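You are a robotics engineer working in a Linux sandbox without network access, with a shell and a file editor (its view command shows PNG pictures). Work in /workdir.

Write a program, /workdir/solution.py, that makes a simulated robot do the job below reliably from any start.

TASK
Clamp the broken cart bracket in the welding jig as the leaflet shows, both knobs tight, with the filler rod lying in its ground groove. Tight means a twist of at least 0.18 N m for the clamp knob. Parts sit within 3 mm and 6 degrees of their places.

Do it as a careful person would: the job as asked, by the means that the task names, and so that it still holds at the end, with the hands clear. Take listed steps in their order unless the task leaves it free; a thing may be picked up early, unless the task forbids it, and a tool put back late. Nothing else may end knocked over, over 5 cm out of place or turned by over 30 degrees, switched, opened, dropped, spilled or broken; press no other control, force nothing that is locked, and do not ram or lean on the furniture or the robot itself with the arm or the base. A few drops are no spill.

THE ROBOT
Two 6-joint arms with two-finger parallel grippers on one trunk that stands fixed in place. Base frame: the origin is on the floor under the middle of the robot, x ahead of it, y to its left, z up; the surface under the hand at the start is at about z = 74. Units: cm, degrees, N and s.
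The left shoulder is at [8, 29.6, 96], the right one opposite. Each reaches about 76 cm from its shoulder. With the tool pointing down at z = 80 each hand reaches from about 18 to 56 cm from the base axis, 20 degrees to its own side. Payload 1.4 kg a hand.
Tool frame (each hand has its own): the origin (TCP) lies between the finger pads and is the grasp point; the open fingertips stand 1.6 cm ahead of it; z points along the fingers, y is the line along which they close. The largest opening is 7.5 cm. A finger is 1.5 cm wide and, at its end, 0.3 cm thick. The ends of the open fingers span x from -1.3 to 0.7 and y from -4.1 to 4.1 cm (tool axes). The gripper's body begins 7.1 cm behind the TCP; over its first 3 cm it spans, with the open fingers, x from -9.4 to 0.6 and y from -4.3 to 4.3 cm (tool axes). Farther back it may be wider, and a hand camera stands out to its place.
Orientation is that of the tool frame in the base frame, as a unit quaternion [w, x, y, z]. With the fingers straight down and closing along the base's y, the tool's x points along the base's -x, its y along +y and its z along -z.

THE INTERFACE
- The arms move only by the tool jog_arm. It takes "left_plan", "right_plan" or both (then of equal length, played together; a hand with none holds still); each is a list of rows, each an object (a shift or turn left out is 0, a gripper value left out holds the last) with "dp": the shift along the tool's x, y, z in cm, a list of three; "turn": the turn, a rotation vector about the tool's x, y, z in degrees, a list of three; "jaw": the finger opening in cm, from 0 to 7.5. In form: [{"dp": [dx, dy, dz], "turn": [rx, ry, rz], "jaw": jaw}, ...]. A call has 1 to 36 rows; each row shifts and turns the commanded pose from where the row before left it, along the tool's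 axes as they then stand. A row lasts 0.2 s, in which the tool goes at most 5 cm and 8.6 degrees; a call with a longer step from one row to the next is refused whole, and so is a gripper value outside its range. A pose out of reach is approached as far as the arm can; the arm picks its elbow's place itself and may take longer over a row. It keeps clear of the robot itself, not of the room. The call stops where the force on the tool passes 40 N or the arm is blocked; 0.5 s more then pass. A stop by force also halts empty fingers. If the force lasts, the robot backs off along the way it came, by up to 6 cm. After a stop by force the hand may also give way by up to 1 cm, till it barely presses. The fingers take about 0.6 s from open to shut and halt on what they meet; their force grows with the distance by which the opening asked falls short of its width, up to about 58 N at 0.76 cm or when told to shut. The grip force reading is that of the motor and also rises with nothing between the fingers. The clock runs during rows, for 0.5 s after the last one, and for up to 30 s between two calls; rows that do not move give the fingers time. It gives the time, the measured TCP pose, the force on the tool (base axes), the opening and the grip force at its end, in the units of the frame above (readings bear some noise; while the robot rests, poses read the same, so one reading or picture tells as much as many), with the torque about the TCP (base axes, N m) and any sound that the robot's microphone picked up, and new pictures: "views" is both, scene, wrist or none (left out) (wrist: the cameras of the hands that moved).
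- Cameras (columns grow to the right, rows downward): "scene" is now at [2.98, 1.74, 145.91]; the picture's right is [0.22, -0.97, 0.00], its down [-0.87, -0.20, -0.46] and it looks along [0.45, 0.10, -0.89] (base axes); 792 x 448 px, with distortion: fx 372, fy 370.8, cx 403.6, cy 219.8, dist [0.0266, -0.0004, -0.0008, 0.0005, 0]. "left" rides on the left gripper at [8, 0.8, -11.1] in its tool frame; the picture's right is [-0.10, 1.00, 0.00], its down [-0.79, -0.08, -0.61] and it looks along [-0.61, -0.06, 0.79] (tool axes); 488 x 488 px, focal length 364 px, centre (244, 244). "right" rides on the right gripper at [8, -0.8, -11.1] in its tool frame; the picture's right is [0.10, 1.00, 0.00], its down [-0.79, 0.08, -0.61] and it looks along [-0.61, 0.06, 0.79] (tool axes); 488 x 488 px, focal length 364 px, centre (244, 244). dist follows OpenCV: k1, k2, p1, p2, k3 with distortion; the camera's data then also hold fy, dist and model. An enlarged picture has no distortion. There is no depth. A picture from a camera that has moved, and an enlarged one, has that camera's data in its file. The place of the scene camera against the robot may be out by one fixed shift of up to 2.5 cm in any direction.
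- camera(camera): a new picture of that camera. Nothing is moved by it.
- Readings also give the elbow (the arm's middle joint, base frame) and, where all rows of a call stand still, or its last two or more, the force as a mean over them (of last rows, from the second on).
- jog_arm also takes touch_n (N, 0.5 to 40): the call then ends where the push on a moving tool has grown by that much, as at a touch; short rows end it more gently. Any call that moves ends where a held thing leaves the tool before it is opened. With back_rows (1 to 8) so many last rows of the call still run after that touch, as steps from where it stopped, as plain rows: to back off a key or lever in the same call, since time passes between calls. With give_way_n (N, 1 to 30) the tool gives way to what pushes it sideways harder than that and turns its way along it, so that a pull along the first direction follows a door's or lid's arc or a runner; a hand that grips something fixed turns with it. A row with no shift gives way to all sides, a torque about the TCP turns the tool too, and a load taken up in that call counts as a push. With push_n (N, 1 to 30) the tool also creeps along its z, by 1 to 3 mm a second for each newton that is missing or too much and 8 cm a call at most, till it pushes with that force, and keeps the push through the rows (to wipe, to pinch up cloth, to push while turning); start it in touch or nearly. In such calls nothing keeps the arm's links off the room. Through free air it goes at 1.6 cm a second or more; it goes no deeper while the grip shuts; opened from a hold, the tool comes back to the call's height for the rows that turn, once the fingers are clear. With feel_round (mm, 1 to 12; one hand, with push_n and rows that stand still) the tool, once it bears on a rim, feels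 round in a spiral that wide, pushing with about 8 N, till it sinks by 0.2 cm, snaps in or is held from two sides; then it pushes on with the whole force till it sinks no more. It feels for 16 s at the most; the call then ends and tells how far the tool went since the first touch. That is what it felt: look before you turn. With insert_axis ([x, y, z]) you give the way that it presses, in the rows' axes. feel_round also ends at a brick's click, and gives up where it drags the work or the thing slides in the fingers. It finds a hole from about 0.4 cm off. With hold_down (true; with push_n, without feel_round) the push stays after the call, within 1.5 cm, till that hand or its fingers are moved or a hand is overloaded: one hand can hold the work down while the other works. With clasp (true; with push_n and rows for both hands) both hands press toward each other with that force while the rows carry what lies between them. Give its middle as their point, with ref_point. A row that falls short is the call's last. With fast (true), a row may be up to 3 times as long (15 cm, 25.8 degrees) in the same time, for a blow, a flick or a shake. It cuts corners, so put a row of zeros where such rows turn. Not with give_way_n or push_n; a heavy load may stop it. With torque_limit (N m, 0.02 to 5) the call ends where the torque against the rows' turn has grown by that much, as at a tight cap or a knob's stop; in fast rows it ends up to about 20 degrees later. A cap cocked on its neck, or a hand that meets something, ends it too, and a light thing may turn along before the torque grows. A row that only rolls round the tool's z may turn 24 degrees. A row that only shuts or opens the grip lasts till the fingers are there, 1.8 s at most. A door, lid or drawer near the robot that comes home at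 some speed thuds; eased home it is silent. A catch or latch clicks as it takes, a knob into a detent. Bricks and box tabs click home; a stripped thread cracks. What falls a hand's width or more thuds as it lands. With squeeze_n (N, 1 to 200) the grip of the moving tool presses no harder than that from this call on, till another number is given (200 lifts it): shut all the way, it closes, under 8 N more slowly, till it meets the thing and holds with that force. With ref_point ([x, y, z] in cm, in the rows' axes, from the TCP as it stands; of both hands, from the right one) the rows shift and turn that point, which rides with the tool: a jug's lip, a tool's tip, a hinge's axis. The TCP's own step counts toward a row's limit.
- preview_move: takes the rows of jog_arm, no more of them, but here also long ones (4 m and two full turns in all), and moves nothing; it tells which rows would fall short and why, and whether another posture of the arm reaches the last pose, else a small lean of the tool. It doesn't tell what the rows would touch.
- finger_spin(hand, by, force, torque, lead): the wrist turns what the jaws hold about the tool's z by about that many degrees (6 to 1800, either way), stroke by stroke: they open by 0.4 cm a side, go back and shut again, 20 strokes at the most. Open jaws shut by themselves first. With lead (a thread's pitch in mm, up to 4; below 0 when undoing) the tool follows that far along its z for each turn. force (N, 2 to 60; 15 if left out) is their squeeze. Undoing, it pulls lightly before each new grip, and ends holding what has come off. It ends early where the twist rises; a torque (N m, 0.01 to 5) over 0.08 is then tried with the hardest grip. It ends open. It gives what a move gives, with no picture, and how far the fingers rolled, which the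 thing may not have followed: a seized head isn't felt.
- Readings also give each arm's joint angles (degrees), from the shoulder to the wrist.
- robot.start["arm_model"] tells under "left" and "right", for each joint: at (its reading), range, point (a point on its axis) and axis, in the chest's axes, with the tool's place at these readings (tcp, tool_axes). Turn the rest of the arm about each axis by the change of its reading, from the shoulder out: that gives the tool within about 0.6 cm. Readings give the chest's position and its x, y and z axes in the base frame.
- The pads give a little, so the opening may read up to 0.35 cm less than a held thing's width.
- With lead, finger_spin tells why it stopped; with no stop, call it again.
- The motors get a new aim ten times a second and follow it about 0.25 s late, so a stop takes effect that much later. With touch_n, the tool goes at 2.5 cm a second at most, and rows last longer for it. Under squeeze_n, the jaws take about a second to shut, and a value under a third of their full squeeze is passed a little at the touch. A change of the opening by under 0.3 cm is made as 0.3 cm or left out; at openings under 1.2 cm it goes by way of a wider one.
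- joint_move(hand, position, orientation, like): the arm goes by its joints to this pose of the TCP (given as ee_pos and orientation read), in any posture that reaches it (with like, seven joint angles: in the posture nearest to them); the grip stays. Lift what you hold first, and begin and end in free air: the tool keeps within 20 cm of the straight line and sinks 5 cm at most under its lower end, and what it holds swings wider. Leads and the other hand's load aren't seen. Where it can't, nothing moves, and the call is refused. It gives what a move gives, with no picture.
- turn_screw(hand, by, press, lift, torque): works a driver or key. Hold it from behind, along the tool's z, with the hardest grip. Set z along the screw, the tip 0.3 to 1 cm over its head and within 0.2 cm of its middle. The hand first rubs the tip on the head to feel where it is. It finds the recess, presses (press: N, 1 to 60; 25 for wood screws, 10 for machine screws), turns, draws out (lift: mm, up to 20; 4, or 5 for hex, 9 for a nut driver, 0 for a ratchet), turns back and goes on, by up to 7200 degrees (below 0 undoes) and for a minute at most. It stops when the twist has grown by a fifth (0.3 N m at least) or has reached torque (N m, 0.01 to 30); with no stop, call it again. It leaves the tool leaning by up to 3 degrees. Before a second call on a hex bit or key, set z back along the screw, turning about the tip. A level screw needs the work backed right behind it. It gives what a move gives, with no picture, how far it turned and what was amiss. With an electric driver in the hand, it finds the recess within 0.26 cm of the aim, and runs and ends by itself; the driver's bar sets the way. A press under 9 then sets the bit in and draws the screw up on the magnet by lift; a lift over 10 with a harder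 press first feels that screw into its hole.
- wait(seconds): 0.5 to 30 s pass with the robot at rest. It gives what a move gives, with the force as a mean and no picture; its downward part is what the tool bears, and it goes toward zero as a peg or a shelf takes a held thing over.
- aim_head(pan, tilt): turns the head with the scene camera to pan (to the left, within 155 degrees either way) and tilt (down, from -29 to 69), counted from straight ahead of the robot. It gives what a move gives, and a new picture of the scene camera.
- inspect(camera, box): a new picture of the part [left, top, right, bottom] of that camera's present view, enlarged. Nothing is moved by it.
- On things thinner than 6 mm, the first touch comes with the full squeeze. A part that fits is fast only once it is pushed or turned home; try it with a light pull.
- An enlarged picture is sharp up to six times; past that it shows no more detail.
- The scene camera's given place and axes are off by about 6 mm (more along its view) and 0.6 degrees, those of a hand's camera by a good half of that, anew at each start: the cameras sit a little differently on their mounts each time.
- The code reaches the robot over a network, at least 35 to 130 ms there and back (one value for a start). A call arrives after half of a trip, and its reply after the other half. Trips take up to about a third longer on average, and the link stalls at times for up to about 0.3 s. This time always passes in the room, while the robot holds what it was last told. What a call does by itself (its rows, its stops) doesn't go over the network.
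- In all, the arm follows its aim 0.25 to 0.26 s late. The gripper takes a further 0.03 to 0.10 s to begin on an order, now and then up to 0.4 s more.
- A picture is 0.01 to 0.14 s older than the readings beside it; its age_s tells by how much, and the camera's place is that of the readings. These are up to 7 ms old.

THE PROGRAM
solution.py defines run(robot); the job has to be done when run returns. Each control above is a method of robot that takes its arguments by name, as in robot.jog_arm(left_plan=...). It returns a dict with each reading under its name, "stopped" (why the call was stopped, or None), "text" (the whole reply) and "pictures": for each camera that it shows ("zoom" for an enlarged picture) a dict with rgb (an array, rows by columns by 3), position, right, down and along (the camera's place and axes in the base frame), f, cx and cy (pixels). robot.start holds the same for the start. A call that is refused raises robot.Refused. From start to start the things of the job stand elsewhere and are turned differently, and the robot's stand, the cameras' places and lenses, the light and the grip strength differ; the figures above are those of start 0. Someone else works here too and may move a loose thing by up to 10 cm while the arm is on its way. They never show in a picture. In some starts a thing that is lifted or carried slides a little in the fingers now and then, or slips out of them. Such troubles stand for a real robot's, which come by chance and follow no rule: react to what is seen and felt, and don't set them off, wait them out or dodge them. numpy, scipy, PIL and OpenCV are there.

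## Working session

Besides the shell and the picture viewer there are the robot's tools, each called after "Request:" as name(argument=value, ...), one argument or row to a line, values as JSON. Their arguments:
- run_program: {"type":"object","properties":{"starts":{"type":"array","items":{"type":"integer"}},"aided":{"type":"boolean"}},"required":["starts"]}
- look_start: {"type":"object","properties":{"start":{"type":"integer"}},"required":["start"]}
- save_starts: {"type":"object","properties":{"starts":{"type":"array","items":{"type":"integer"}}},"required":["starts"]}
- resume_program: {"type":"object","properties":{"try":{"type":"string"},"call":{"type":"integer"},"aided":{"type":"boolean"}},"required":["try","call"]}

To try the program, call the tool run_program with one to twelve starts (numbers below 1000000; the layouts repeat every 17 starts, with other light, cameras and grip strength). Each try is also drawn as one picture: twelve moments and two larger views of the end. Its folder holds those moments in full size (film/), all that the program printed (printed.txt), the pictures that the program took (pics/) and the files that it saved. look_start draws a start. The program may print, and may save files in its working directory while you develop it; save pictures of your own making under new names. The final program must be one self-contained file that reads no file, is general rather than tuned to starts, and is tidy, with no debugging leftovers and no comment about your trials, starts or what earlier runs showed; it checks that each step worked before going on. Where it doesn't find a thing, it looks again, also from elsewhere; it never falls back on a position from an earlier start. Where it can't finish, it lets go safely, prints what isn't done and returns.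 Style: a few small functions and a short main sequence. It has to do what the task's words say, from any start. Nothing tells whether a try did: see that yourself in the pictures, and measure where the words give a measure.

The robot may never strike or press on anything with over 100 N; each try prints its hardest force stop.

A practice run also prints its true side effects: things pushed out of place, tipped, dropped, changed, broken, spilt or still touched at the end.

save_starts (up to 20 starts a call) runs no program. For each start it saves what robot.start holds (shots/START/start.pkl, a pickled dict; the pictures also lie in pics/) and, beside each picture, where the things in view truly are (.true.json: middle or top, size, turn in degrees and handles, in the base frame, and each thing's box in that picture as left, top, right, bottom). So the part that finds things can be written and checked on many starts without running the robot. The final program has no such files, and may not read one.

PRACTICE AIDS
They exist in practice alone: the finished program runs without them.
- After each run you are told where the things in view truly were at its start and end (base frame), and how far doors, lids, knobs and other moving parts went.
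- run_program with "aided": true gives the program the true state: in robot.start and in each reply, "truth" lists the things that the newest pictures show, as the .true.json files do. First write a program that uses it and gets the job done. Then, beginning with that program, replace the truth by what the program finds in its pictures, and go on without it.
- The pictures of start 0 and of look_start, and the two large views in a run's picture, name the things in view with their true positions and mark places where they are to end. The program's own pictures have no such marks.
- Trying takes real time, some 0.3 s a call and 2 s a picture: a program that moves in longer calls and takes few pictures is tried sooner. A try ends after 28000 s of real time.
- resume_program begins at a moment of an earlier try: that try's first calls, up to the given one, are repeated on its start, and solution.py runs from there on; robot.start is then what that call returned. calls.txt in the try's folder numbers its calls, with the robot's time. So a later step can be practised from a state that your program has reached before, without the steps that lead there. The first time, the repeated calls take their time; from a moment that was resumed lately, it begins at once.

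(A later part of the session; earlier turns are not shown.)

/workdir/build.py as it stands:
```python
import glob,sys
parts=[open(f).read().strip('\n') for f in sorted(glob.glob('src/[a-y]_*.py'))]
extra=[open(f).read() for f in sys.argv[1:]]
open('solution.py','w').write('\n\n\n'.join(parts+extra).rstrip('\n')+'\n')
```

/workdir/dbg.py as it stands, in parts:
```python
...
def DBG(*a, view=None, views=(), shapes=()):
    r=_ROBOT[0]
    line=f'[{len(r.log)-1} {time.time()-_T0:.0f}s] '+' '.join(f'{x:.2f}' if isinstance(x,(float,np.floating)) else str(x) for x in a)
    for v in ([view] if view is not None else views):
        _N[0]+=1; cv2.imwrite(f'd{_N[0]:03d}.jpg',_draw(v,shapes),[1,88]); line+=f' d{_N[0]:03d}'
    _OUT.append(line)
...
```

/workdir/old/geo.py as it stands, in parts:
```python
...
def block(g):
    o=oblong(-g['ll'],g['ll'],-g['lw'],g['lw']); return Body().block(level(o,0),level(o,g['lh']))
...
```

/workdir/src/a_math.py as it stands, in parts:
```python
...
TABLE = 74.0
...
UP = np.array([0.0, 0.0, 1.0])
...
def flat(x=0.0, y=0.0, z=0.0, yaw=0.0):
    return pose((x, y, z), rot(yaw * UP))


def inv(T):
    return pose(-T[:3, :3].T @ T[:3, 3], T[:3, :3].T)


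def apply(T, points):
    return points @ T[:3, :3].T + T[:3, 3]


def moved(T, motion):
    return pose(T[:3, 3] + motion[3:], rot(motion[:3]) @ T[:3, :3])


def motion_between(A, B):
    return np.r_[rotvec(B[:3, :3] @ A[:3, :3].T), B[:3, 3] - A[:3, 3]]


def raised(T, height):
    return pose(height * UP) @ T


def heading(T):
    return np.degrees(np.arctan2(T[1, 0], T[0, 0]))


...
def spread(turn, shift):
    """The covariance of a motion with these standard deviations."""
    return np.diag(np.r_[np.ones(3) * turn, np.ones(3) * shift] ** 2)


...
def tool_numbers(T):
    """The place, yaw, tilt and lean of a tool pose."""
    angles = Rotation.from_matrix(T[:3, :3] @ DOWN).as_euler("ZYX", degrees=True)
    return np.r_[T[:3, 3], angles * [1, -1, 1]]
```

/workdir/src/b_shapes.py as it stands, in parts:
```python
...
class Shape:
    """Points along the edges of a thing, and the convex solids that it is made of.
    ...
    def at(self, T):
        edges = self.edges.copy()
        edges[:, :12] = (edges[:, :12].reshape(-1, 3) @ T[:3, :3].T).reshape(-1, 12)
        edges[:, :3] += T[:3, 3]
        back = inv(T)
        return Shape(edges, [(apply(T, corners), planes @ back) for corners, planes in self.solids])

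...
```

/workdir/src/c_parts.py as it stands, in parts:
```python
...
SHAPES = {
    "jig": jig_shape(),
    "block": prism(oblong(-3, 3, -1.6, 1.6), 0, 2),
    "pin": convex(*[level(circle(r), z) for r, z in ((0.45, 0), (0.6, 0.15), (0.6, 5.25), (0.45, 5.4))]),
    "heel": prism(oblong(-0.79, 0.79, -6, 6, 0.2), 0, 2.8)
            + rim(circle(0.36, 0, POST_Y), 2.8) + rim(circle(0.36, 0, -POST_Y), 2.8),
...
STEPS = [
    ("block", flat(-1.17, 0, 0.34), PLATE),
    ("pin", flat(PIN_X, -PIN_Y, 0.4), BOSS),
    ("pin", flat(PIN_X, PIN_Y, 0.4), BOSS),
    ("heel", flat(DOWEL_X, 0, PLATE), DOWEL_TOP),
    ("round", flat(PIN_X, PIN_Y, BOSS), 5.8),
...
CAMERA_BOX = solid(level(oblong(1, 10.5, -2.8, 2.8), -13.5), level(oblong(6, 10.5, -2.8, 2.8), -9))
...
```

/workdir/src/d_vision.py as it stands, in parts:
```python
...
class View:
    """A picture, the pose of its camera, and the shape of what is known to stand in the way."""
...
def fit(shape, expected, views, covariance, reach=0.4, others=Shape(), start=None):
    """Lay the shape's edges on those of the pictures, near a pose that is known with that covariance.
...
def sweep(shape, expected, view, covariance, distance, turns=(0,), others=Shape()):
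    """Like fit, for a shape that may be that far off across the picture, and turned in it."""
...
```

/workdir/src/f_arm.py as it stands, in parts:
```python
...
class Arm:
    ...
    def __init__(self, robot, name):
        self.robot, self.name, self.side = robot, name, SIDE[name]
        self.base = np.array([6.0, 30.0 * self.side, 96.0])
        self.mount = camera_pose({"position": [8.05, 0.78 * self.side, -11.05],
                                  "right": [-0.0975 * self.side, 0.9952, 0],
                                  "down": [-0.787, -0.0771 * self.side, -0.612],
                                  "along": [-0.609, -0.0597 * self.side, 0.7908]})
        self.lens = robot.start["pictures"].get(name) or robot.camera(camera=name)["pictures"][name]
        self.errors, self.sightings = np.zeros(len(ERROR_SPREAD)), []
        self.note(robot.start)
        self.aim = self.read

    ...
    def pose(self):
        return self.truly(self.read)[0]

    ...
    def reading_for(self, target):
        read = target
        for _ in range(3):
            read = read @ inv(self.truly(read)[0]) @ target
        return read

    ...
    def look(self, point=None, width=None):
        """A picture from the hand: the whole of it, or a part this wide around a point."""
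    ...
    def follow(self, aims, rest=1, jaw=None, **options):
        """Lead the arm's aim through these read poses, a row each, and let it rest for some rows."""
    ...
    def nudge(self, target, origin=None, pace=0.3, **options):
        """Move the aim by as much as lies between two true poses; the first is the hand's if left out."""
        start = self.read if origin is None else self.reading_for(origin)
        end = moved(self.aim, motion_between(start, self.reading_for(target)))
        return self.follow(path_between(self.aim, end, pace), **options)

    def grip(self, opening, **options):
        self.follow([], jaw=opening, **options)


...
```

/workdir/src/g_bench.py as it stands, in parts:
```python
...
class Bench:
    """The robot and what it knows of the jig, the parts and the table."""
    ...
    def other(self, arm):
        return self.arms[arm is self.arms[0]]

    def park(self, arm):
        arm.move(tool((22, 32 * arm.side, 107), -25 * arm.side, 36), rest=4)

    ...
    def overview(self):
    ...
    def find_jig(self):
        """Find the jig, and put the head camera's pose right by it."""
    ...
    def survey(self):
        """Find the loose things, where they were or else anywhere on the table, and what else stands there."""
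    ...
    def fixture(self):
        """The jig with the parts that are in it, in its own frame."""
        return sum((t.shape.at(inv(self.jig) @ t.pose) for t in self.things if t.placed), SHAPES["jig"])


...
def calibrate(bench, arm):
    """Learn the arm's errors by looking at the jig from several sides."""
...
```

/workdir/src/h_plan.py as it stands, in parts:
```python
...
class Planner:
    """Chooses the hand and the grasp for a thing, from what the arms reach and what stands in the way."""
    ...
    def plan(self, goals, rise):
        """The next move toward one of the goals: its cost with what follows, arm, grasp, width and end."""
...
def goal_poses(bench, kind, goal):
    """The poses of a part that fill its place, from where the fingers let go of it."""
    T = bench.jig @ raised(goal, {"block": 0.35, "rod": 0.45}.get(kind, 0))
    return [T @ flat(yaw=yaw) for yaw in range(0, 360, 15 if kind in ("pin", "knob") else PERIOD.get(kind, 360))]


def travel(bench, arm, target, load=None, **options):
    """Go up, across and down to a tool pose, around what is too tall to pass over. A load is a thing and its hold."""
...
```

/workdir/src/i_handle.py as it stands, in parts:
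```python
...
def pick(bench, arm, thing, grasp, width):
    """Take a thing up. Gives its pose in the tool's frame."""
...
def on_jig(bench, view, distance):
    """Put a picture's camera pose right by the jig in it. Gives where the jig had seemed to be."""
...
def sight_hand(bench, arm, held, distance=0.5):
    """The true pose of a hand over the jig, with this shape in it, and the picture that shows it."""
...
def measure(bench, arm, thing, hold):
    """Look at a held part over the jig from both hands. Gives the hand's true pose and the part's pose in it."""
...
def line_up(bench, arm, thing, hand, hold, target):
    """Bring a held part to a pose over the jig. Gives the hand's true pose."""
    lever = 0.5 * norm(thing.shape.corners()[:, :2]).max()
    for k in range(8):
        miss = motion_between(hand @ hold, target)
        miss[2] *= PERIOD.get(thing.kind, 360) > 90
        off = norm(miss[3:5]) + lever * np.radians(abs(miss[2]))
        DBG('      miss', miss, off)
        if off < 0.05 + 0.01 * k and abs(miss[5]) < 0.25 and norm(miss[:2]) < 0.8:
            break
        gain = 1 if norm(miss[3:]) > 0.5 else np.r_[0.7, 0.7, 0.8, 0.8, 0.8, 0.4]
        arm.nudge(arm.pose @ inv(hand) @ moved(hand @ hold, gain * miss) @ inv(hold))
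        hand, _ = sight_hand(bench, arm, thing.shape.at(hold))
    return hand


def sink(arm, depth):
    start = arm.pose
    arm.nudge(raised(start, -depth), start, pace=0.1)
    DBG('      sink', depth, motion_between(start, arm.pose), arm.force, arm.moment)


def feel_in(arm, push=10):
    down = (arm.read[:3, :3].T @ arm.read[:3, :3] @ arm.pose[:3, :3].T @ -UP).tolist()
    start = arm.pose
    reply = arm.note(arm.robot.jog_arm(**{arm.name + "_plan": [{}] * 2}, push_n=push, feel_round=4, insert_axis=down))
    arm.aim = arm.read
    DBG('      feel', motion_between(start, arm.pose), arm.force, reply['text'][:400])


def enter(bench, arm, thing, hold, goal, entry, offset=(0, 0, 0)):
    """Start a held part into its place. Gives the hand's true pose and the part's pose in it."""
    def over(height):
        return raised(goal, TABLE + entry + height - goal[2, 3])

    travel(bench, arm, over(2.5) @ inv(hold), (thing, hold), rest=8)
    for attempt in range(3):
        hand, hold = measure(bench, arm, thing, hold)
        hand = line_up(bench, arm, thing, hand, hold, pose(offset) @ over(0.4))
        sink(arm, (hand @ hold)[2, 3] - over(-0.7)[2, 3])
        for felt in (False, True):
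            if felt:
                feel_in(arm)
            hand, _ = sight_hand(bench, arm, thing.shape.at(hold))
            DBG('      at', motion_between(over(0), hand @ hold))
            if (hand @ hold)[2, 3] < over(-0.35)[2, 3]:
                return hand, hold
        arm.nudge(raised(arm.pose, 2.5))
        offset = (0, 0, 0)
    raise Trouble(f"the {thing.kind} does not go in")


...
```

```bash
cd /workdir
grep -E "STEP|SEATED|feel|  at |down|gripped|short|NOT|stop|spent|measure" runs/015_start5/dbg.txt | cut -c1-230 | sed 's/  */ /g' | head -70; grep -c miss runs/015_start15/dbg.txt;  grep -E "feel|SEATED|spent" runs/015_start15/dbg.txt | cut -c1-150| sed 's/  */ /g'
```

```text
[93 64s] STEP block left 0.06 [ 26.44 27.4 76.83 -93.02 15. -0. ] [42.96 6.87 77.52 -0.18 15. 0. ]
[100 70s] gripped 3.17 3.20 [ 0. -0.01 -0. -0.07 -0.01 0.01] [ 0.6 -0.3 0.6]
[105 76s] measure 0.71 slid [-2.07 1.79 0.33 -0.36 -0.03 0.32] hand [ 0.01 0.18 -0.15 0.03 -0.24 0.06] d019 d020
[115 82s] at [-0.14 -0.23 0.05 0.24 0.04 0.1 ]
[116 93s] feel [-1.69 -1.71 -0.44 0.08 0.21 -0.1 ] [-1.7 -0.9 3.8] clock: 120.4
[117 94s] at [-1.88 -2.03 -0.56 0.33 0.02 -0.01]
[120 96s] measure 0.75 slid [ 0.08 -0.49 -0.09 0.04 -0.01 -0.07] hand [-0. 0.62 -0.23 -0.05 -0.28 0.07] d021 d022
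[128 101s] at [ 0.14 0.07 0.19 -0.09 0.02 -0.46]
[130 103s] down [ 0.16 0.01 0.16 -0.08 0.02 0.5 ]
[135 108s] SEATED block 0.90 [ 0.12 -0.17 -0.25 0.12 0.01 0.01] d023
[139 112s] STEP pin left 0.19 [60.04 37.02 79.4 12.52 30. 0. ] [ 42.9 -1.25 79.3 -45.18 30. 0. ]
[146 118s] gripped 1.06 1.20 [-0.46 -0.06 -0.12 0.01 0.01 0. ] [-1.3 -1.3 0.3]
[151 124s] measure 0.80 slid [ 0.44 0.34 -0.44 0.13 -0.06 -0.13] hand [ 0.04 -0.06 -0.1 -0.01 -0.14 0.01] d026 d027
[157 129s] at [-0.85 0.13 -1.39 0.02 0.04 -0.63]
[160 131s] down [-0.86 0.13 -1.3 0.05 -0.01 -0.02]
[165 136s] SEATED pin 0.77 [ 0.07 -0.34 -0.03 0.04 0.02 0.13] d028
[169 139s] STEP pin left 0.20 [60.92 32.98 79.4 -1.91 30. 0. ] [ 42.78 15.64 79.3 -15.18 30. -0. ]
[176 145s] gripped 1.06 1.20 [-0.03 0.01 0.11 0. -0.04 -0. ] [0.6 0.8 1.7]
[181 151s] measure 0.79 slid [ 0.41 0.03 0.29 0.04 0.04 -0.04] hand [-0.17 -0.37 -0.42 -0.05 -0.1 -0.11] d031 d032
[189 157s] at [-0.2 0.45 -0.2 0.03 0.05 -0.64]
[192 160s] down [-0.08 0.72 -0.18 0.03 0.05 0.06]
[197 165s] SEATED pin 0.78 [-0.05 0.03 0.07 0.02 0.02 0.08] d033
[201 168s] STEP heel right 1.77 [58.22 -1.58 76.82 73.03 40. -0. ] [49.25 6.02 78.47 89.82 40. 0. ]
[208 174s] gripped 1.54 1.58 [-0.01 0.04 -0.36 0. -0.01 -0.09] [2.3 0.8 2.1]
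[213 179s] measure 0.78 slid [ 0.12 -0.52 0.32 -0.04 0.19 -0.01] hand [-0.24 -0.04 0.13 0.15 0.13 -0. ] d036 d037
[217 183s] at [-0.1 0.33 0.14 0.02 0.07 -0.61]
[223 188s] down [ 0.53 1.37 0.14 -0.09 0.11 0.56]
[228 194s] SEATED heel 0.86 [-0.47 -1.24 -0.41 0.07 -0.08 -0.03] d038
[232 196s] STEP round left 0.15 [ 55.66 22.58 76.12 -77.58 25. 0. ] [ 43.44 16.06 78.46 -90.18 25. 0. ]
[239 203s] gripped 4.50 4.50 [ 0. 0. -0. 0.01 -0.01 -0.01] [0.6 0.2 0.8]
[244 208s] measure 0.69 slid [-0.63 1.23 0.45 0.01 -0.18 -0.18] hand [ 0.25 -0.19 -0.09 -0.03 0.02 0.01] d041 d042
[250 214s] at [-0.22 -0.06 0.11 0.19 0.2 -0.49]
[255 220s] down [-0.6 -0.11 0.25 0.05 0.06 0.17]
[260 226s] SEATED round 0.78 [-0.41 1.1 -0.75 0.11 0.11 0.03] d043
[264 231s] STEP square right 2.29 [ 40.43 -20.35 76.1 44.94 15. 0. ] [ 39.08 -14.41 76.13 120. 15. 0. ]
[271 238s] gripped 4.71 4.82 [-0.05 0.16 -0.08 0.01 -0.01 -0. ] [-0.1 0.4 -0.2]
[275 243s] put down 0.63 [ 0.36 -0.11 -0.02 0.03 0.06 -0.02] d046
[284 252s] STEP square right 0.14 [ 38.79 -13.68 76.13 -60.09 20. -0. ] [43.38 -1.45 78.47 89.82 20. -0. ]
[291 259s] gripped 4.71 4.82 [ 0.06 -0.14 -0.23 0.07 -0.08 0.04] [0.5 0.1 2. ]
[297 268s] measure 0.61 slid [-0.68 1.89 0.42 -0.02 -0.12 0.01] hand [-0.3 -0.19 -0.34 0.14 -0.03 0.03] d049 d050
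[303 273s] at [-0.03 0.21 0.15 0.09 0.16 -0.42]
[308 278s] down [-0.44 0.17 -0.14 -0.03 0.09 0.13]
[313 283s] SEATED square 0.71 [0.3 2.05 0.11 0.05 0.1 0.04] d051
[332 292s] STEP strap left 2.49 [27.52 37.19 75.85 27.03 -0. 0. ] [ 31.75 32.51 75.84 -90. -0. 0. ]
[339 299s] gripped 2.11 2.16 [-0. -0. 0. 0.02 0.01 0.01] [ 0.5 -1.4 0.5]
[343 305s] put down 0.71 [ 0.83 -0.2 -0.39 -0. 0.04 0.03] d054
[352 315s] STEP strap left 0.08 [31.62 31.79 75.93 89.96 15. -0. ] [46.21 11.1 80.35 -0.18 15. 0. ]
[359 322s] gripped 2.11 2.16 [ 0.03 -0.33 -0.16 -0.04 0.1 -0.02] [-0.4 0.1 1.8]
[364 328s] measure 0.74 slid [-2.02 0.94 0.1 -0.19 -0.1 0.05] hand [ 0.74 -1.07 0.68 0. -0.32 -0.02] d057 d058
[378 338s] at [-0.13 -0.19 -0.11 0.21 0.17 -0.09]
[379 350s] feel [-1.25 -1.48 -0.31 0.04 0.12 -0.03] [-1.4 -0.9 5.6] clock: 443.3
[380 351s] at [-1.41 -1.77 -0.49 0.28 0.18 -0.09]
[383 353s] measure 0.72 slid [-0.15 0.02 -0.02 0.01 -0.01 -0. ] hand [ 0.64 -1.19 0.55 -0.08 -0.42 -0.09] d059 d060
[397 363s] at [-0.24 -0.08 -0.4 -0.06 -0.08 -0.5 ]
[400 365s] down [-0.51 -0.06 -0.4 -0.03 -0.06 0.05]
[405 370s] SEATED strap 0.80 [ 1.71 -1.36 -1.26 0.09 0.11 -0.08] d061
[409 377s] STEP strap left 4.19 [ 39.62 44.35 75.98 -41.66 -25. 0. ] [ 32.09 31.1 75.99 60. -25. 0. ]
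[416 383s] gripped 2.13 2.16 [-0.14 0.06 0.03 -0.02 -0.01 0.02] [-1.1 -0.7 -0.3]
[420 389s] put down 0.89 [ 0.48 -0.55 -0.47 0.03 0.05 -0. ] d064
[441 399s] STEP strap left 0.03 [31.73 30. 75.93 57.71 20. 0. ] [46.1 2.61 80.35 -0.18 20. 0. ]
[448 404s] gripped 2.09 2.16 [ 0. -0. 0. -0. -0.01 0.02] [-0.2 0.2 -0.3]
[453 409s] measure 0.66 slid [ 0.6 0.15 0.25 0.05 -0.03 -0.13] hand [ 0.55 -0.71 0.44 0.09 -0.34 -0.03] d067 d068
[461 414s] at [-0.29 -0.3 0.01 0.23 0.2 -0.03]
[462 424s] feel [-2.24 -2.42 -0.4 -0.17 -0.06 -0.02] [ 0.1 -1.8 8.3] clock: 542.3
[463 425s] at [-2.67 -2.85 -0.04 0.32 0.21 -0. ]
[466 427s] measure 0.65 slid [ 1.14 -0.23 0.01 0.03 0. -0.03] hand [ 0.41 -0.65 0.38 -0.03 -0.33 -0.03] d069 d070
[480 436s] at [-0.33 0.14 -0.01 -0.09 -0.05 -0.53]
[483 439s] down [-0.5 0.02 -0.01 -0.07 -0.06 0.12]
[488 444s] SEATED strap 0.82 [ 1.63 -1.13 -0.67 0.09 0.06 -0.04] d071
[488 444s] spent {'jog_arm': (203, 264), 'aim_head': (1, 1), 'inspect': (78, 46), 'camera': (110, 60), 'preview_move': (96, 23)}
35
[80 81s] SEATED block 0.89 [-0.2 0.03 0.14 0.03 -0.02 0.13] d021
[113 110s] SEATED pin 0.81 [-0.04 -0.05 -0.06 0.02 0. 0.1 ] d026
[142 134s] SEATED pin 0.80 [-0.05 0.15 0.29 -0.02 -0.03 0.05] d031
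[222 172s] SEATED heel 0.87 [-0.26 -0.99 -0.39 -0.02 -0. 0.04] d036
[283 206s] SEATED round 0.76 [-0.22 0.49 -0.5 0.15 0.08 -0.06] d041
[339 244s] SEATED square 0.75 [ 0.23 1.85 -0.01 0.09 -0.08 -0.01] d046
[373 274s] SEATED strap 0.85 [ 0.92 -0.93 -0.57 0.05 0.01 -0.01] d051
[404 299s] SEATED strap 0.83 [-1.29 -0.07 0.12 0.1 -0.07 -0.04] d056
[404 299s] spent {'jog_arm': (152, 174), 'aim_head': (1, 2), 'inspect': (63, 37), 'camera': (81, 42), 'preview_move': (107, 17)}
```

```bash
cd /workdir && tail -8 runs/015_start15/calls.txt | cut -c1-150 && python3 - <<'E'
s=open('src/i_handle.py').read()
a=s.index("def feel_in("); b=s.index("def enter(")
s=s[:a]+s[b:]
s=s.replace('''        for felt in (False, True):
            if felt:
                feel_in(arm)
            hand, _ = sight_hand(bench, arm, thing.shape.at(hold))
            DBG('      at', motion_between(over(0), hand @ hold))
            if (hand @ hold)[2, 3] < over(-0.35)[2, 3]:
                return hand, hold
''','''        hand, _ = sight_hand(bench, arm, thing.shape.at(hold))
        DBG('      at', motion_between(over(0), hand @ hold))
        if (hand @ hold)[2, 3] < over(-0.3)[2, 3]:
            return hand, hold
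''')
open('src/i_handle.py','w').write(s)
s=open('src/f_arm.py').read()
s=s.replace('robot.start["pictures"].get(name) or robot.camera(camera=name)["pictures"][name]','robot.camera(camera=name)["pictures"][name]')
open('src/f_arm.py','w').write(s)
E
cat > x4.py <<'E'

def resumed(robot,n):
    bench=Bench(robot)
    bench.find_jig()
    for kind,goal,entry in STEPS[:n]:
        t=[t for t in bench.things if t.kind==kind and not t.placed][0]; t.placed=True; t.seat=None; t.pose=bench.jig@goal
    for a in bench.arms:
        calibrate(bench,a); bench.park(a)
    return bench
@logged
def run(robot):
    bench=resumed(robot,8); bench.survey()
    kind,goal,entry=STEPS[8]
    goals=goal_poses(bench,kind,goal)
    plans=[(Planner(bench,t).plan(goals,entry+1.5+TABLE-goals[0][2,3]),t) for t in bench.things if t.kind==kind and not t.placed and t.pose is not None]
    (c,arm,g,w,end),t=min(plans,key=lambda p:p[0][0])
    DBG('STEP',kind,arm.name,c,tool_numbers(t.pose@g),tool_numbers(end@g))
    hold=pick(bench,arm,t,g,w)
    end=end@flat(yaw=30)
    def over(height): return raised(end, TABLE + entry + height - end[2, 3])
    travel(bench, arm, over(2.5) @ inv(hold), (t, hold), rest=8)
    hand, hold = measure(bench, arm, t, hold)
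    hand = line_up(bench, arm, t, hand, hold, over(0.4))
    for k in range(4):
        sink(arm,0.25)
        hand,_=sight_hand(bench,arm,t.shape.at(hold)); DBG('at',motion_between(over(0),hand@hold))
    axis=pose(apply(arm.pose@inv(hand),end[:3,3]))
    def turn(angle,drop=0,**k):
        start=arm.pose; n=int(abs(angle)/7.5)+1; r0=arm.reading_for(start)
        aims=[moved(arm.aim,motion_between(r0,arm.reading_for(axis@flat(z=-drop*s,yaw=angle*s)@inv(axis)@start))) for s in np.arange(1,n+1)/n]
        ok=arm.follow(aims,**k); DBG('   turn',ok,motion_between(start,arm.pose),arm.force,arm.moment,arm.opening); return ok
    def look_knob(T):
        hand,own=sight_hand(bench,arm,Shape()); far=bench.other(arm).look(T[:3,3],14); on_jig(bench,far,2.5); far.screen=own.screen+CAMERA_BOX.at(hand)
        F=bench.fixture().at(bench.jig); T,s,_=fit(t.shape,T,[own,far],spread([2,2,8],.3),0.3,F)
        DBG('knob',s,motion_between(over(0),T),views=[own,far],shapes=[F,t.shape.at(T)]); return T
    K=hand@hold
    for k in range(14):
        ok=turn(-72,0.05,torque_limit=0.3)
        K=look_knob(K@flat(yaw=-72*ok))
        arm.grip(5); 
        if k<2 or not ok: K=look_knob(K)
        if not ok: break
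        turn(72); arm.grip(0); DBG('   regrip',arm.opening,arm.force)
E
python3 build.py dbg.py x4.py
```

```text
397 348.2 s jog_arm
398 349.6 s jog_arm
399 349.6 s camera
400 351.0 s jog_arm
401 353.3 s jog_arm
402 357.1 s jog_arm
403 357.1 s inspect
404 357.4 s inspect
```

Request:
resume_program(
  try="015_start15",
  call=402,
)

```text
start 15: the program ran to its end; ended at 570 s after 264 calls; force stops 0; side effects: weld knob0 is still touched; picture: runs/016_start15/film.png
truly, at the start (base frame, cm): backing block middle [37.3, 20.6, 75.0], turned -6.0 degrees; heel bar middle [28.1, -33.4, 75.4], turned 13.0 degrees; locating pin middle [58.6, 19.6, 77.2], turned -70.0 degrees; round bracket half middle [28.9, -1.4, 75.0], turned -77.0 degrees; square bracket half middle [28.5, -43.7, 75.0], turned -166.0 degrees; clamp strap middle [29.8, 10.1, 74.5], turned -171.0 degrees; clamp strap middle [43.2, 11.0, 74.5], turned -59.0 degrees; filler rod middle [26.6, -19.5, 75.6], turned -68.0 degrees; clamp knob middle [29.9, -11.7, 75.1], turned 1.0 degrees; clamp knob middle [51.8, -34.0, 75.1], turned 97.0 degrees; rod rest middle [26.6, -19.5, 74.8], turned -68.0 degrees; pin block middle [57.8, 21.7, 75.1], turned -70.0 degrees
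truly, at the end (base frame, cm): backing block middle [42.6, -8.0, 75.4], turned 90.0 degrees; heel bar middle [48.3, -8.1, 77.0], turned 90.0 degrees; locating pin middle [42.5, -16.5, 77.1], turned -105.0 degrees; locating pin middle [42.5, 0.5, 77.1], turned -105.0 degrees; round bracket half middle [42.5, -2.5, 77.4], turned -90.0 degrees; square bracket half middle [42.6, -13.6, 77.4], turned -90.0 degrees; clamp strap middle [45.4, -3.8, 78.9], turned -91.0 degrees; clamp strap middle [45.4, -12.2, 78.9], turned -90.0 degrees; filler rod middle [26.6, -19.5, 75.6], turned -68.0 degrees; clamp knob middle [45.7, -3.7, 80.8], turned 91.0 degrees; clamp knob middle [51.8, -34.0, 75.1], turned 97.0 degrees; rod rest middle [26.6, -19.5, 74.8], turned -68.0 degrees; weld set-up leaflet middle [74.0, -3.4, 87.3], turned -95.0 degrees; pin block middle [57.7, 21.7, 75.1], turned -70.0 degrees
```

```bash
cd /workdir && sed -n '/STEP/,$p' runs/016_start15/dbg.txt | grep -v miss | cut -c1-190 | sed 's/  */ /g'
```

```text
[150 241s] STEP knob right 0.01 [ 30.44 -12.58 76.63 53.75 20. -0. ] [46.61 -2.83 82.05 37.68 20. -0. ]
[150 241s] travel right [ 30.44 -12.58 81.03 53.75 20. -0. ] hits 0 3 cruise 81.03
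[153 244s] locate knob 0.58 [-0.94 0.11 -0.19 -0.04 2.1 0.13] d017
[155 245s] locate knob 0.60 [ 0.1 -0.04 -0.15 0.11 0.05 -0.11] d018
[157 246s] gripped 3.25 3.30 [-0. -0. 0. -0.02 0.03 -0.07] [-0.6 0. -0.2]
[158 248s] travel right [46.82 -2.9 85.45 67.38 19.93 -0.03] hits 0 3 cruise 85.96
[162 252s] measure 0.54 slid [ 0.03 -0.23 0.42 0.08 0.03 0.05] hand [-0.17 -0.05 0.52 0.03 0.06 0.03] d019 d020
[169 257s] sink 0.25 [-0.03 -0.16 -0.02 0. 0.03 -0.15] [ 0.5 0.7 -0.4] [-0.01 0. -0.02]
[170 257s] at [ 0.02 0.06 0.63 0. -0.01 0.06]
[171 258s] sink 0.25 [ 0.06 -0.12 0.15 0.03 -0.02 -0.2 ] [-0.2 0.5 2.7] [-0.15 0.06 0.01]
[172 259s] at [ 0.95 -0.49 0.64 -0.01 -0.09 -0.04]
[173 260s] sink 0.25 [ 0. 0. -0. 0.01 -0.01 -0.05] [1.3 1.8 6.1] [-0.16 0.08 0.06]
[174 260s] at [ 0.06 -0.1 0.65 0.02 0.02 -0.11]
[175 261s] sink 0.25 [-0. -0. 0. -0.02 0.01 -0.07] [1.3 0.4 9.8] [-0.2 0.33 0.01]
[176 261s] at [ 0.11 -0.19 0.65 0.02 0.03 -0.12]
[177 264s] turn True [ 0.03 0.11 -71.94 -0.22 0.55 -0.03] [-3. -2.5 6.1] [ 0.19 -0.18 0.01] 3.25
[179 265s] knob 0.45 [ 0.43 -0.34 -71.23 -0.03 -0.04 -0.18] d021 d022
[182 266s] knob 0.53 [ 0.68 -0.19 -71.51 -0.02 -0.04 -0.19] d023 d024
[183 268s] turn True [ 0.04 -0.06 71.42 0.22 -0.51 -0.19] [-1.6 -0.5 0. ] [ 0.01 -0.02 -0.03] 5.05
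[184 268s] regrip 3.25 [-0.5 0.3 1. ]
[185 270s] turn True [ 0.18 0.24 -71.29 -0.17 0.44 -0.01] [-0.2 0.4 1.4] [-0.29 0.24 0.01] 3.25
[187 271s] knob 0.45 [ 0.74 -0. -142.43 -0.03 -0.05 -0.21] d025 d026
[190 273s] knob 0.54 [ 0.67 0.18 -142.69 -0.04 -0.04 -0.21] d027 d028
[191 275s] turn True [-0.25 -0.42 71.14 0.29 -0.53 0. ] [-0.9 0. -0.7] [-0.02 -0.02 0. ] 5.05
[192 275s] regrip 3.22 [0.3 0.5 3.8]
[193 278s] turn True [ -0.11 0.29 -71.39 -0.22 0.59 -0.01] [ 0.3 -0.1 3.3] [0.05 0.12 0.01] 3.22
[195 279s] knob 0.46 [ -0.63 -0.41 145.85 -0.04 -0.05 -0.23] d029 d030
[197 281s] turn True [-0.22 -0.58 71.84 0.17 -0.51 -0.1 ] [-0.6 0.6 0.2] [0. 0. 0.02] 5.02
[198 282s] regrip 3.25 [-0.5 -1.7 1. ]
[199 284s] turn True [ 0.35 0.36 -71.26 -0.16 0.5 -0.05] [-1.6 -0.7 -0.5] [-0.1 -0.08 0.02] 3.25
[201 285s] knob 0.44 [-0.2 -0.11 73.23 -0.08 -0.06 -0.24] d031 d032
[203 287s] turn True [-0.22 -0.47 71.22 0.28 -0.46 0.05] [-1.3 -1. -0.3] [ 0.02 -0.01 -0.02] 5.05
[204 288s] regrip 3.25 [0.1 0.4 1.8]
[205 290s] turn True [ 0.23 -0.02 -71.32 -0.08 0.32 -0.01] [-0.1 0.5 3.3] [-0.41 0.21 0.03] 3.25
[207 291s] knob 0.43 [ 0.08 -0.57 2.54 -0.05 -0.05 -0.27] d033 d034
[209 293s] turn True [ 0.07 -0.11 71.16 0.24 -0.28 0.05] [-0.7 -0.2 0.4] [ 0.02 0. -0.02] 5.05
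[210 294s] regrip 3.25 [1.6 0.7 2. ]
[211 296s] turn True [ -0.11 0.63 -71.44 -0.06 0.32 -0.03] [1.4 0.8 3.3] [-0.04 0.23 0.01] 3.25
[213 297s] knob 0.43 [ 0.41 -0.35 -68.96 -0.05 -0.05 -0.3 ] d035 d036
[215 299s] turn True [-0.49 -0.4 71.86 0.25 -0.28 -0.04] [ 1.1 1.9 -0.1] [ 0.02 0.03 -0.03] 5.05
[216 300s] regrip 3.25 [1.2 0.1 1.5]
[217 302s] turn True [ 0.28 0.35 -71.71 -0.04 0.31 -0.05] [-2.5 -1.4 0.5] [ 0.3 -0.12 0.01] 3.25
[219 303s] knob 0.44 [ 0.68 -0. -140.79 -0.04 -0.04 -0.32] d037 d038
[221 305s] turn True [ 0.09 -0.34 71.69 0.01 -0.19 0.1 ] [-1.4 -0.9 0.1] [-0.02 -0.05 0.02] 5.05
[222 306s] regrip 3.22 [-0.2 0.2 1.8]
[223 308s] turn True [ 0.08 0.33 -72.15 0.08 0.14 -0.01] [-0.4 -0.7 2.3] [ 0.28 -0.21 0.02] 3.22
[225 309s] knob 0.46 [ -0.63 -0.33 146.92 -0.03 -0.05 -0.36] d039 d040
[227 311s] turn True [-0.26 -0.32 72.23 0.11 -0.17 -0.07] [0.5 0.6 0.3] [-0.04 0.02 -0.01] 5.02
[228 312s] regrip 3.25 [0.4 0.1 1. ]
[229 314s] turn True [ 0.19 0.14 -71.28 -0. 0.16 0.02] [-1. -1.9 0.1] [ 0.34 -0.19 0.02] 3.25
[231 315s] knob 0.44 [-0.24 -0.4 75.37 -0.04 -0.05 -0.38] d041 d042
[233 317s] turn True [-0.46 -0.72 71.45 0. -0.14 0.06] [-1.3 -0.2 -0.3] [ 0.01 -0.01 0. ] 5.05
[234 318s] regrip 3.25 [0.5 0.6 2.5]
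[235 320s] turn True [ -0.16 0.3 -71.26 0.05 0.12 -0.07] [0.1 0.5 1.3] [-0.27 0.18 0.04] 3.25
[237 321s] knob 0.42 [ 0.2 -0.56 4.03 -0.04 -0.04 -0.4 ] d043 d044
[239 323s] turn True [ 0.24 -0.32 71.07 0.07 -0.11 -0.03] [0. 0.4 0.8] [ 0. -0.01 0. ] 5.05
[240 324s] regrip 3.25 [-2.6 -0.9 -0.3]
[241 325s] turn True [ -0.03 0.11 -71.84 0. 0.12 -0.03] [-0.8 -1.8 -0.6] [ 0.38 -0.19 0.03] 3.25
[243 327s] knob 0.43 [ 0.36 -0.46 -67.92 -0.03 -0.04 -0.43] d045 d046
[245 328s] turn True [-0.09 -0.74 71.53 0.03 -0.15 0.1 ] [-0.4 0. 0.2] [ 0.02 0. -0.04] 4.96
[246 329s] regrip 3.25 [-0.2 -0.6 0.7]
[247 331s] turn True [ -0.08 0.06 -71.49 0.02 0.14 -0.07] [-1. -1.7 2.2] [-0.08 0.13 0.06] 3.25
[249 332s] knob 0.41 [ 0.94 -0.07 -139.67 -0.03 -0.04 -0.46] d047 d048
[251 334s] turn True [-0. -0.13 71.15 -0.05 -0.15 0. ] [-1.6 -0.7 -0.3] [ 0. -0.03 -0.01] 4.96
[252 335s] regrip 3.22 [-1.4 -0.5 0.8]
[253 336s] turn True [ -0.06 0.44 -71.12 0.03 0.17 -0.04] [-0.1 -0.1 2.5] [-0.21 0.18 -0.01] 3.22
[255 338s] knob 0.41 [ -0.73 -0.53 148.88 -0.03 -0.04 -0.48] d049 d050
[257 340s] turn True [-0.13 -0.25 71.33 0.05 -0.08 -0.02] [-0.3 0. 0.7] [ 0. -0.03 -0.03] 5.02
[258 340s] regrip 3.25 [-0.5 -0.6 0.8]
[259 342s] turn True [ 0.17 0.21 -71.28 -0.06 0.22 -0.03] [-0.7 -2. 0. ] [-0.03 0.02 0.04] 3.25
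[261 343s] knob 0.41 [-0.27 -0.41 76.36 -0.05 -0.05 -0.5 ] d051 d052
[263 345s] turn True [ 0.15 -0.39 71.72 0.13 -0.25 0.11] [-0.2 -0.5 0.5] [ 0.01 -0.04 0.01] 4.96
[264 346s] regrip 3.25 [0. 0.6 1. ]
[264 346s] spent {'camera': (42, 20), 'aim_head': (3, 4), 'inspect': (36, 18), 'jog_arm': (87, 96), 'preview_move': (96, 11)}
```

```bash
cd /workdir && python3 - <<'E'
s=open('x4.py').read()
s=s.replace('''    bench.find_jig()
    for kind''','''    J=SHAPES['jig']; SHAPES['jig']=sum((SHAPES[k].at(g) for k,g,e in STEPS[:n]),J); bench.find_jig(); SHAPES['jig']=J
    for kind''')
a=s.index("    for k in range(4):"); b=s.index("    axis=")
s=s[:a]+"    sink(arm,0.8); hand,_=sight_hand(bench,arm,t.shape.at(hold))\n"+s[b:]
s=s.replace("        ok=arm.follow(aims,**k);","        ok=arm.follow([arm.aim]+aims,**k);").replace("def turn(angle,drop=0,**k):","def turn(angle,drop=0,step=7.5,**k):").replace("abs(angle)/7.5","abs(angle)/step")
s=s[:s.index("    for k in range(14):")]+'''    for k in range(40):
        ok=turn(-72,0.025,torque_limit=0.15,jaw=0)
        if not ok: break
        turn(72,jaw=5)
    DBG(k,robot.log[-1][2]['text'])
    K=raised(K,-0.7); K=look_knob(K)
    for lim in (0.25,0.25,0.4,0.6,0.9,1.3,2):
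        turn(0,jaw=5); turn(0,jaw=0); DBG('LIM',lim)
        turn(-40,step=1.5,torque_limit=lim); DBG([l for l in robot.log[-1][2]['text'].split(chr(10)) if 'stop' in l or 'sound' in l or 'hear' in l])
        if tool_numbers(arm.pose)[3]<0: turn(72,jaw=5)
    arm.grip(5); arm.nudge(raised(arm.pose,6))
'''
open('x4.py','w').write(s)
E
python3 build.py dbg.py x4.py
```

```text
(no output)
```

Request:
resume_program(
  try="015_start15",
  call=402,
)

```text
start 15: the program ran to its end; ended at 369 s after 17 calls; force stops 0; side effects: none; picture: runs/017_start15/film.png
truly, at the start (base frame, cm): backing block middle [37.3, 20.6, 75.0], turned -6.0 degrees; heel bar middle [28.1, -33.4, 75.4], turned 13.0 degrees; locating pin middle [58.6, 19.6, 77.2], turned -70.0 degrees; round bracket half middle [28.9, -1.4, 75.0], turned -77.0 degrees; square bracket half middle [28.5, -43.7, 75.0], turned -166.0 degrees; clamp strap middle [29.8, 10.1, 74.5], turned -171.0 degrees; clamp strap middle [43.2, 11.0, 74.5], turned -59.0 degrees; filler rod middle [26.6, -19.5, 75.6], turned -68.0 degrees; clamp knob middle [29.9, -11.7, 75.1], turned 1.0 degrees; clamp knob middle [51.8, -34.0, 75.1], turned 97.0 degrees; rod rest middle [26.6, -19.5, 74.8], turned -68.0 degrees; pin block middle [57.8, 21.7, 75.1], turned -70.0 degrees
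truly, at the end (base frame, cm): backing block middle [42.6, -8.0, 75.4], turned 90.0 degrees; heel bar middle [48.3, -8.1, 77.0], turned 90.0 degrees; locating pin middle [42.5, -16.5, 77.1], turned -105.0 degrees; locating pin middle [42.5, 0.5, 77.1], turned -105.0 degrees; round bracket half middle [42.5, -2.5, 77.4], turned -90.0 degrees; square bracket half middle [42.6, -13.6, 77.4], turned -90.0 degrees; clamp strap middle [45.4, -3.8, 78.9], turned -91.0 degrees; clamp strap middle [45.4, -12.2, 78.9], turned -90.0 degrees; filler rod middle [26.6, -19.5, 75.6], turned -68.0 degrees; clamp knob middle [29.9, -11.7, 75.1], turned 1.0 degrees; clamp knob middle [51.8, -34.0, 75.1], turned 97.0 degrees; rod rest middle [26.6, -19.5, 74.8], turned -68.0 degrees; drink holder middle [27.5, -58.8, 76.8], turned -90.0 degrees; console lid middle [36.5, -54.5, 75.2], turned -90.0 degrees; ball cup middle [44.5, -50.5, 75.1], turned -90.0 degrees
Traceback (most recent call last):
  File "solution.py", line 1176, in run
    try: f(robot)
         ~^^^^^^^
  File "solution.py", line 1196, in run
    bench=resumed(robot,8); bench.survey()
  File "solution.py", line 1188, in resumed
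    J=SHAPES['jig']; SHAPES['jig']=sum((SHAPES[k].at(g) for k,g,e in STEPS[:n]),J); bench.find_jig(); SHAPES['jig']=J
                                                                                    ~~~~~~~~~~~~~~^^
  File "solution.py", line 789, in find_jig
    raise Trouble("the jig was not found")
<run_path>.Trouble: the jig was not found
```

```bash
cd /workdir && grep -E "STEP|locate" runs/017_start15/dbg.txt | cut -c1-150; tail -68 runs/017_start15/dbg.txt | cut -c1-220 | sed 's/  */ /g' | grep -v "True \[ *-*0.[0-9]* -*0.[0-9]* -*0.[0-9]* "
```

```text
    J=SHAPES['jig']; SHAPES['jig']=sum((SHAPES[k].at(g) for k,g,e in STEPS[:n]),J); bench.find_jig(); SHAPES['jig']=J
[17 23s] Traceback (most recent call last):
 File "solution.py", line 1176, in run
 try: f(robot)
 ~^^^^^^^
 File "solution.py", line 1196, in run
 bench=resumed(robot,8); bench.survey()
 File "solution.py", line 1188, in resumed
 J=SHAPES['jig']; SHAPES['jig']=sum((SHAPES[k].at(g) for k,g,e in STEPS[:n]),J); bench.find_jig(); SHAPES['jig']=J
 ~~~~~~~~~~~~~~^^
 File "solution.py", line 789, in find_jig
 raise Trouble("the jig was not found")
<run_path>.Trouble: the jig was not found

[17 23s] spent {'camera': (2, 1), 'aim_head': (3, 5), 'inspect': (12, 6)}
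```

```bash
cd /workdir && cat > res.py <<'E'

def resumed(robot,n):
    bench=Bench(robot)
    bench.head=View(robot.aim_head(pan=0,tilt=58)["pictures"]["scene"]); ov=bench.overview()
    S=sum((SHAPES[k].at(g) for k,g,e in STEPS[:n]),SHAPES['jig']); res=[]
    for x in (43.7,48.7,53.7):
        for y in (-8,-3,2,7):
            res.append(sweep(S,flat(x,y,TABLE),bench.head,spread(.5,1),3))
    seen=max(res,key=lambda r:r[1])[0]
    seen,s,_=fit(S,seen,ov.views,spread([.5,.5,2],[1,1,1.5]),0.8); seen,s,_=fit(S,seen,[bench.look(seen[:3,3]+2*UP,19)],spread(.5,1))
    bench.jig=flat(*seen[:2,3],TABLE,heading(seen)); bench.head_error=bench.jig@inv(seen); bench.head.camera=bench.head_error@bench.head.camera
    DBG('resumed',s,bench.jig[:3,3])
    for kind,goal,entry in STEPS[:n]:
        t=[t for t in bench.things if t.kind==kind and not t.placed][0]; t.placed=True; t.seat=None; t.pose=bench.jig@goal
    for a in bench.arms:
        calibrate(bench,a); bench.park(a)
    return bench
E
python3 - <<'E'
s=open('x4.py').read()
s='\n'+s[s.index("@logged"):]
open('x4.py','w').write(s)
E
python3 build.py dbg.py res.py x4.py
```

```text
(no output)
```

Request:
resume_program(
  try="015_start15",
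  call=402,
)

```text
start 15: the program ran to its end; ended at 758 s after 265 calls; force stops 0; side effects: none; picture: runs/018_start15/film.png
truly, at the start (base frame, cm): backing block middle [37.3, 20.6, 75.0], turned -6.0 degrees; heel bar middle [28.1, -33.4, 75.4], turned 13.0 degrees; locating pin middle [58.6, 19.6, 77.2], turned -70.0 degrees; round bracket half middle [28.9, -1.4, 75.0], turned -77.0 degrees; square bracket half middle [28.5, -43.7, 75.0], turned -166.0 degrees; clamp strap middle [29.8, 10.1, 74.5], turned -171.0 degrees; clamp strap middle [43.2, 11.0, 74.5], turned -59.0 degrees; filler rod middle [26.6, -19.5, 75.6], turned -68.0 degrees; clamp knob middle [29.9, -11.7, 75.1], turned 1.0 degrees; clamp knob middle [51.8, -34.0, 75.1], turned 97.0 degrees; rod rest middle [26.6, -19.5, 74.8], turned -68.0 degrees; pin block middle [57.8, 21.7, 75.1], turned -70.0 degrees
truly, at the end (base frame, cm): backing block middle [42.6, -8.0, 75.4], turned 90.0 degrees; heel bar middle [48.3, -8.1, 77.0], turned 90.0 degrees; locating pin middle [42.5, -16.5, 77.1], turned -105.0 degrees; locating pin middle [42.5, 0.5, 77.1], turned -107.0 degrees; round bracket half middle [42.5, -2.6, 77.4], turned -89.0 degrees; square bracket half middle [42.6, -13.6, 77.4], turned -90.0 degrees; clamp strap middle [45.3, -3.9, 78.9], turned -90.0 degrees; clamp strap middle [45.4, -12.2, 78.9], turned -90.0 degrees; filler rod middle [26.6, -19.5, 75.6], turned -68.0 degrees; clamp knob middle [45.7, -3.9, 80.8], turned -109.0 degrees; clamp knob middle [51.8, -34.0, 75.1], turned 97.0 degrees; weld set-up leaflet middle [74.0, -3.4, 87.3], turned -95.0 degrees; pin block middle [57.7, 21.7, 75.1], turned -70.0 degrees; rod rest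 middle [26.6, -19.5, 74.8], turned -68.0 degrees
```

```bash
cd /workdir && grep -E "resumed|STEP|locate" runs/018_start15/dbg.txt | cut -c1-150; tail -64 runs/018_start15/dbg.txt | cut -c1-220 | sed 's/  */ /g' | grep -v "True \[ *-*0.[0-9]* -*0.[0-9]* -*0.[0-9]* "
```

```text
[8 8s] resumed 0.70 [44.9  -8.58 74.  ]
[143 61s] STEP knob right 0.01 [ 30.52 -12.48  76.63  53.73  20.    -0.  ] [46.63 -4.69 82.05 38.09 20.    0.  ]
[146 63s]    locate knob 0.59 [-0.69  0.16  0.26 -0.02  0.07  0.09] d017
[148 64s]    locate knob 0.57 [-0.27 -0.06 -0.02  0.03  0.01 -0.05] d018
left_width: 7.51
left_grasp_force: 0.1
left_joint angles: [-27.9, -37.9, 0.0, 111.4, 83.9, 63.9, -42.4]
left_elbow: [-6.6, 23.31, 116.79]
right_ee_pos: [46.65, -1.27, 81.84]
right_orientation: [0.224, -0.464, 0.856, 0.04]
right_wrist_force: [0.8, -0.9, 3.1]
right_moment: [0.13, 0.23, 0.06]
right_width: 2.7
right_grasp_force: 52.4
right_joint angles: [36.7, 42.3, 0.0, 85.6, 25.8, 89.2, -20.0]
right_elbow: [21.8, -18.19, 115.49]
right joints allow a turn about the tool's z of: [140.0, -100.0]
chest position: [0.01, -0.01, 95.99]
chest axes: [[1.0, 0.0, 0.0], [0.0, 1.0, 0.0], [0.0, 0.0, 1.0]]
head pan, tilt: [-0.1, 58.0]
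stopped in row 5 (right hand): the torque grew by the amount asked; the commanded pose is now the measured one
[240 214s] knob 0.26 [ 2.16 -7.43 2.08 0.26 0.05 -0.67] d021 d022
[241 215s] turn True [ 0.78 1.19 0.18 -0.62 0.29 -0.03] [-3.6 0.4 0.9] [-0.03 -0.01 -0.03] 4.96
[242 215s] turn True [-0.69 -1.41 -0.04 0.61 -0.28 0.05] [-0.8 -2.1 -1. ] [ 0.14 0.11 -0.02] 2.67
[242 215s] LIM 0.25
[243 219s] turn True [ 0.2 0.23 -40.18 0.49 -0.87 0.02] [ 0.8 -4.5 0.4] [0.65 0.13 0.1 ] 2.67
[243 219s] []
[245 221s] LIM 0.25
[246 225s] stop jog_arm stopped in row 15 (right hand): the torque grew by the amount asked; the commanded pose is now the measured one
[246 225s] short ['stopped in row 15 (right hand): the torque grew by the amount asked; the commanded pose is now the measured one'] [ 1.34 0.2 -23.01 -0.2 -0.29 -0.12]
[246 225s] turn False [ -0.03 0.12 -16.98 0.03 -0.45 -0.01] [ 0.5 -0.7 2.2] [ 0.56 -0.09 0.08] 2.75
[246 225s] ['stopped in row 15 (right hand): the torque grew by the amount asked; the commanded pose is now the measured one']
[247 226s] turn True [-0.13 -0.09 71.71 -0.6 1.46 -0.08] [-0.1 0.2 -0.7] [-0.01 0.01 -0.03] 5.05
[249 228s] LIM 0.40
[250 231s] stop jog_arm stopped in row 14 (right hand): the torque grew by the amount asked; the commanded pose is now the measured one
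[250 231s] short ['stopped in row 14 (right hand): the torque grew by the amount asked; the commanded pose is now the measured one'] [ 0.89 0.77 -25.86 0.23 -0.85 0.03]
[250 231s] turn False [ 0.43 0.25 -13.83 0.27 -0.05 -0.01] [ 0.7 -0.5 0.4] [0.21 0.23 0.09] 2.58
[250 231s] ['stopped in row 14 (right hand): the torque grew by the amount asked; the commanded pose is now the measured one']
[251 232s] turn True [ 0.93 1.68 0.09 -0.66 0.34 -0.05] [-3.1 -0.1 0.6] [-0.01 0. 0. ] 4.96
[252 234s] turn True [-0.76 -1.72 -0.18 0.66 -0.29 0.08] [ 2.8 -0.6 -0.1] [0.27 0.29 0.1 ] 2.55
[252 234s] LIM 0.60
[253 236s] stop jog_arm stopped in row 6 (right hand): the torque grew by the amount asked; the commanded pose is now the measured one
[253 236s] short ['stopped in row 6 (right hand): the torque grew by the amount asked; the commanded pose is now the measured one'] [ 1.08 1.01 -38.38 0.35 -1.04 -0.1 ]
[253 236s] turn False [ 0.4 0.3 -1.43 0.05 -0.01 -0.01] [ 1.1 -1. 2.2] [0.19 0.21 0.05] 2.52
[253 236s] ['stopped in row 6 (right hand): the torque grew by the amount asked; the commanded pose is now the measured one']
[254 238s] turn True [ 0.94 1.52 -0.12 -0.63 0.39 -0.06] [-2. 0.6 1.4] [-0.01 -0.02 -0.01] 4.99
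[255 239s] turn True [-1.17 -1.98 -0.94 0.78 -0.29 0.04] [-0.9 -0.7 -0.3] [-0.01 -0.04 0.02] 2.44
[255 239s] LIM 0.90
[256 242s] stop jog_arm stopped in row 11 (right hand): the held thing left the tool; the commanded pose is now the measured one
[256 242s] short ['stopped in row 11 (right hand): the held thing left the tool; the commanded pose is now the measured one'] [ 0.32 2.76 -25.42 -0.55 -1.5 -0.44]
[256 242s] turn False [ 1.62 -1.25 -13.32 0.89 0.28 0.31] [1.7 1.7 0.3] [0.02 0.03 0.06] 0.00
[256 242s] ['stopped in row 11 (right hand): the held thing left the tool; the commanded pose is now the measured one']
[258 244s] LIM 1.30
[259 247s] turn True [ 0.09 0.15 -39.82 0.44 -1.78 -0.04] [0.7 1.2 2.7] [-0.01 0.04 0. ] 0.00
[259 247s] []
[260 249s] turn True [-0.18 0.11 71.75 -1.76 2.45 -0.25] [ 1.1 0.7 -0.1] [ 0.01 -0.01 -0.01] 4.96
[262 250s] LIM 2
[263 255s] turn True [ 0.68 0.21 -39.61 1.27 -0.88 0.09] [-0.7 -0.1 -0.4] [0. 0.01 0.04] 0.00
[263 255s] []
[265 256s] spent {'camera': (25, 13), 'aim_head': (1, 1), 'inspect': (13, 7), 'jog_arm': (127, 203), 'preview_move': (99, 12)}
```

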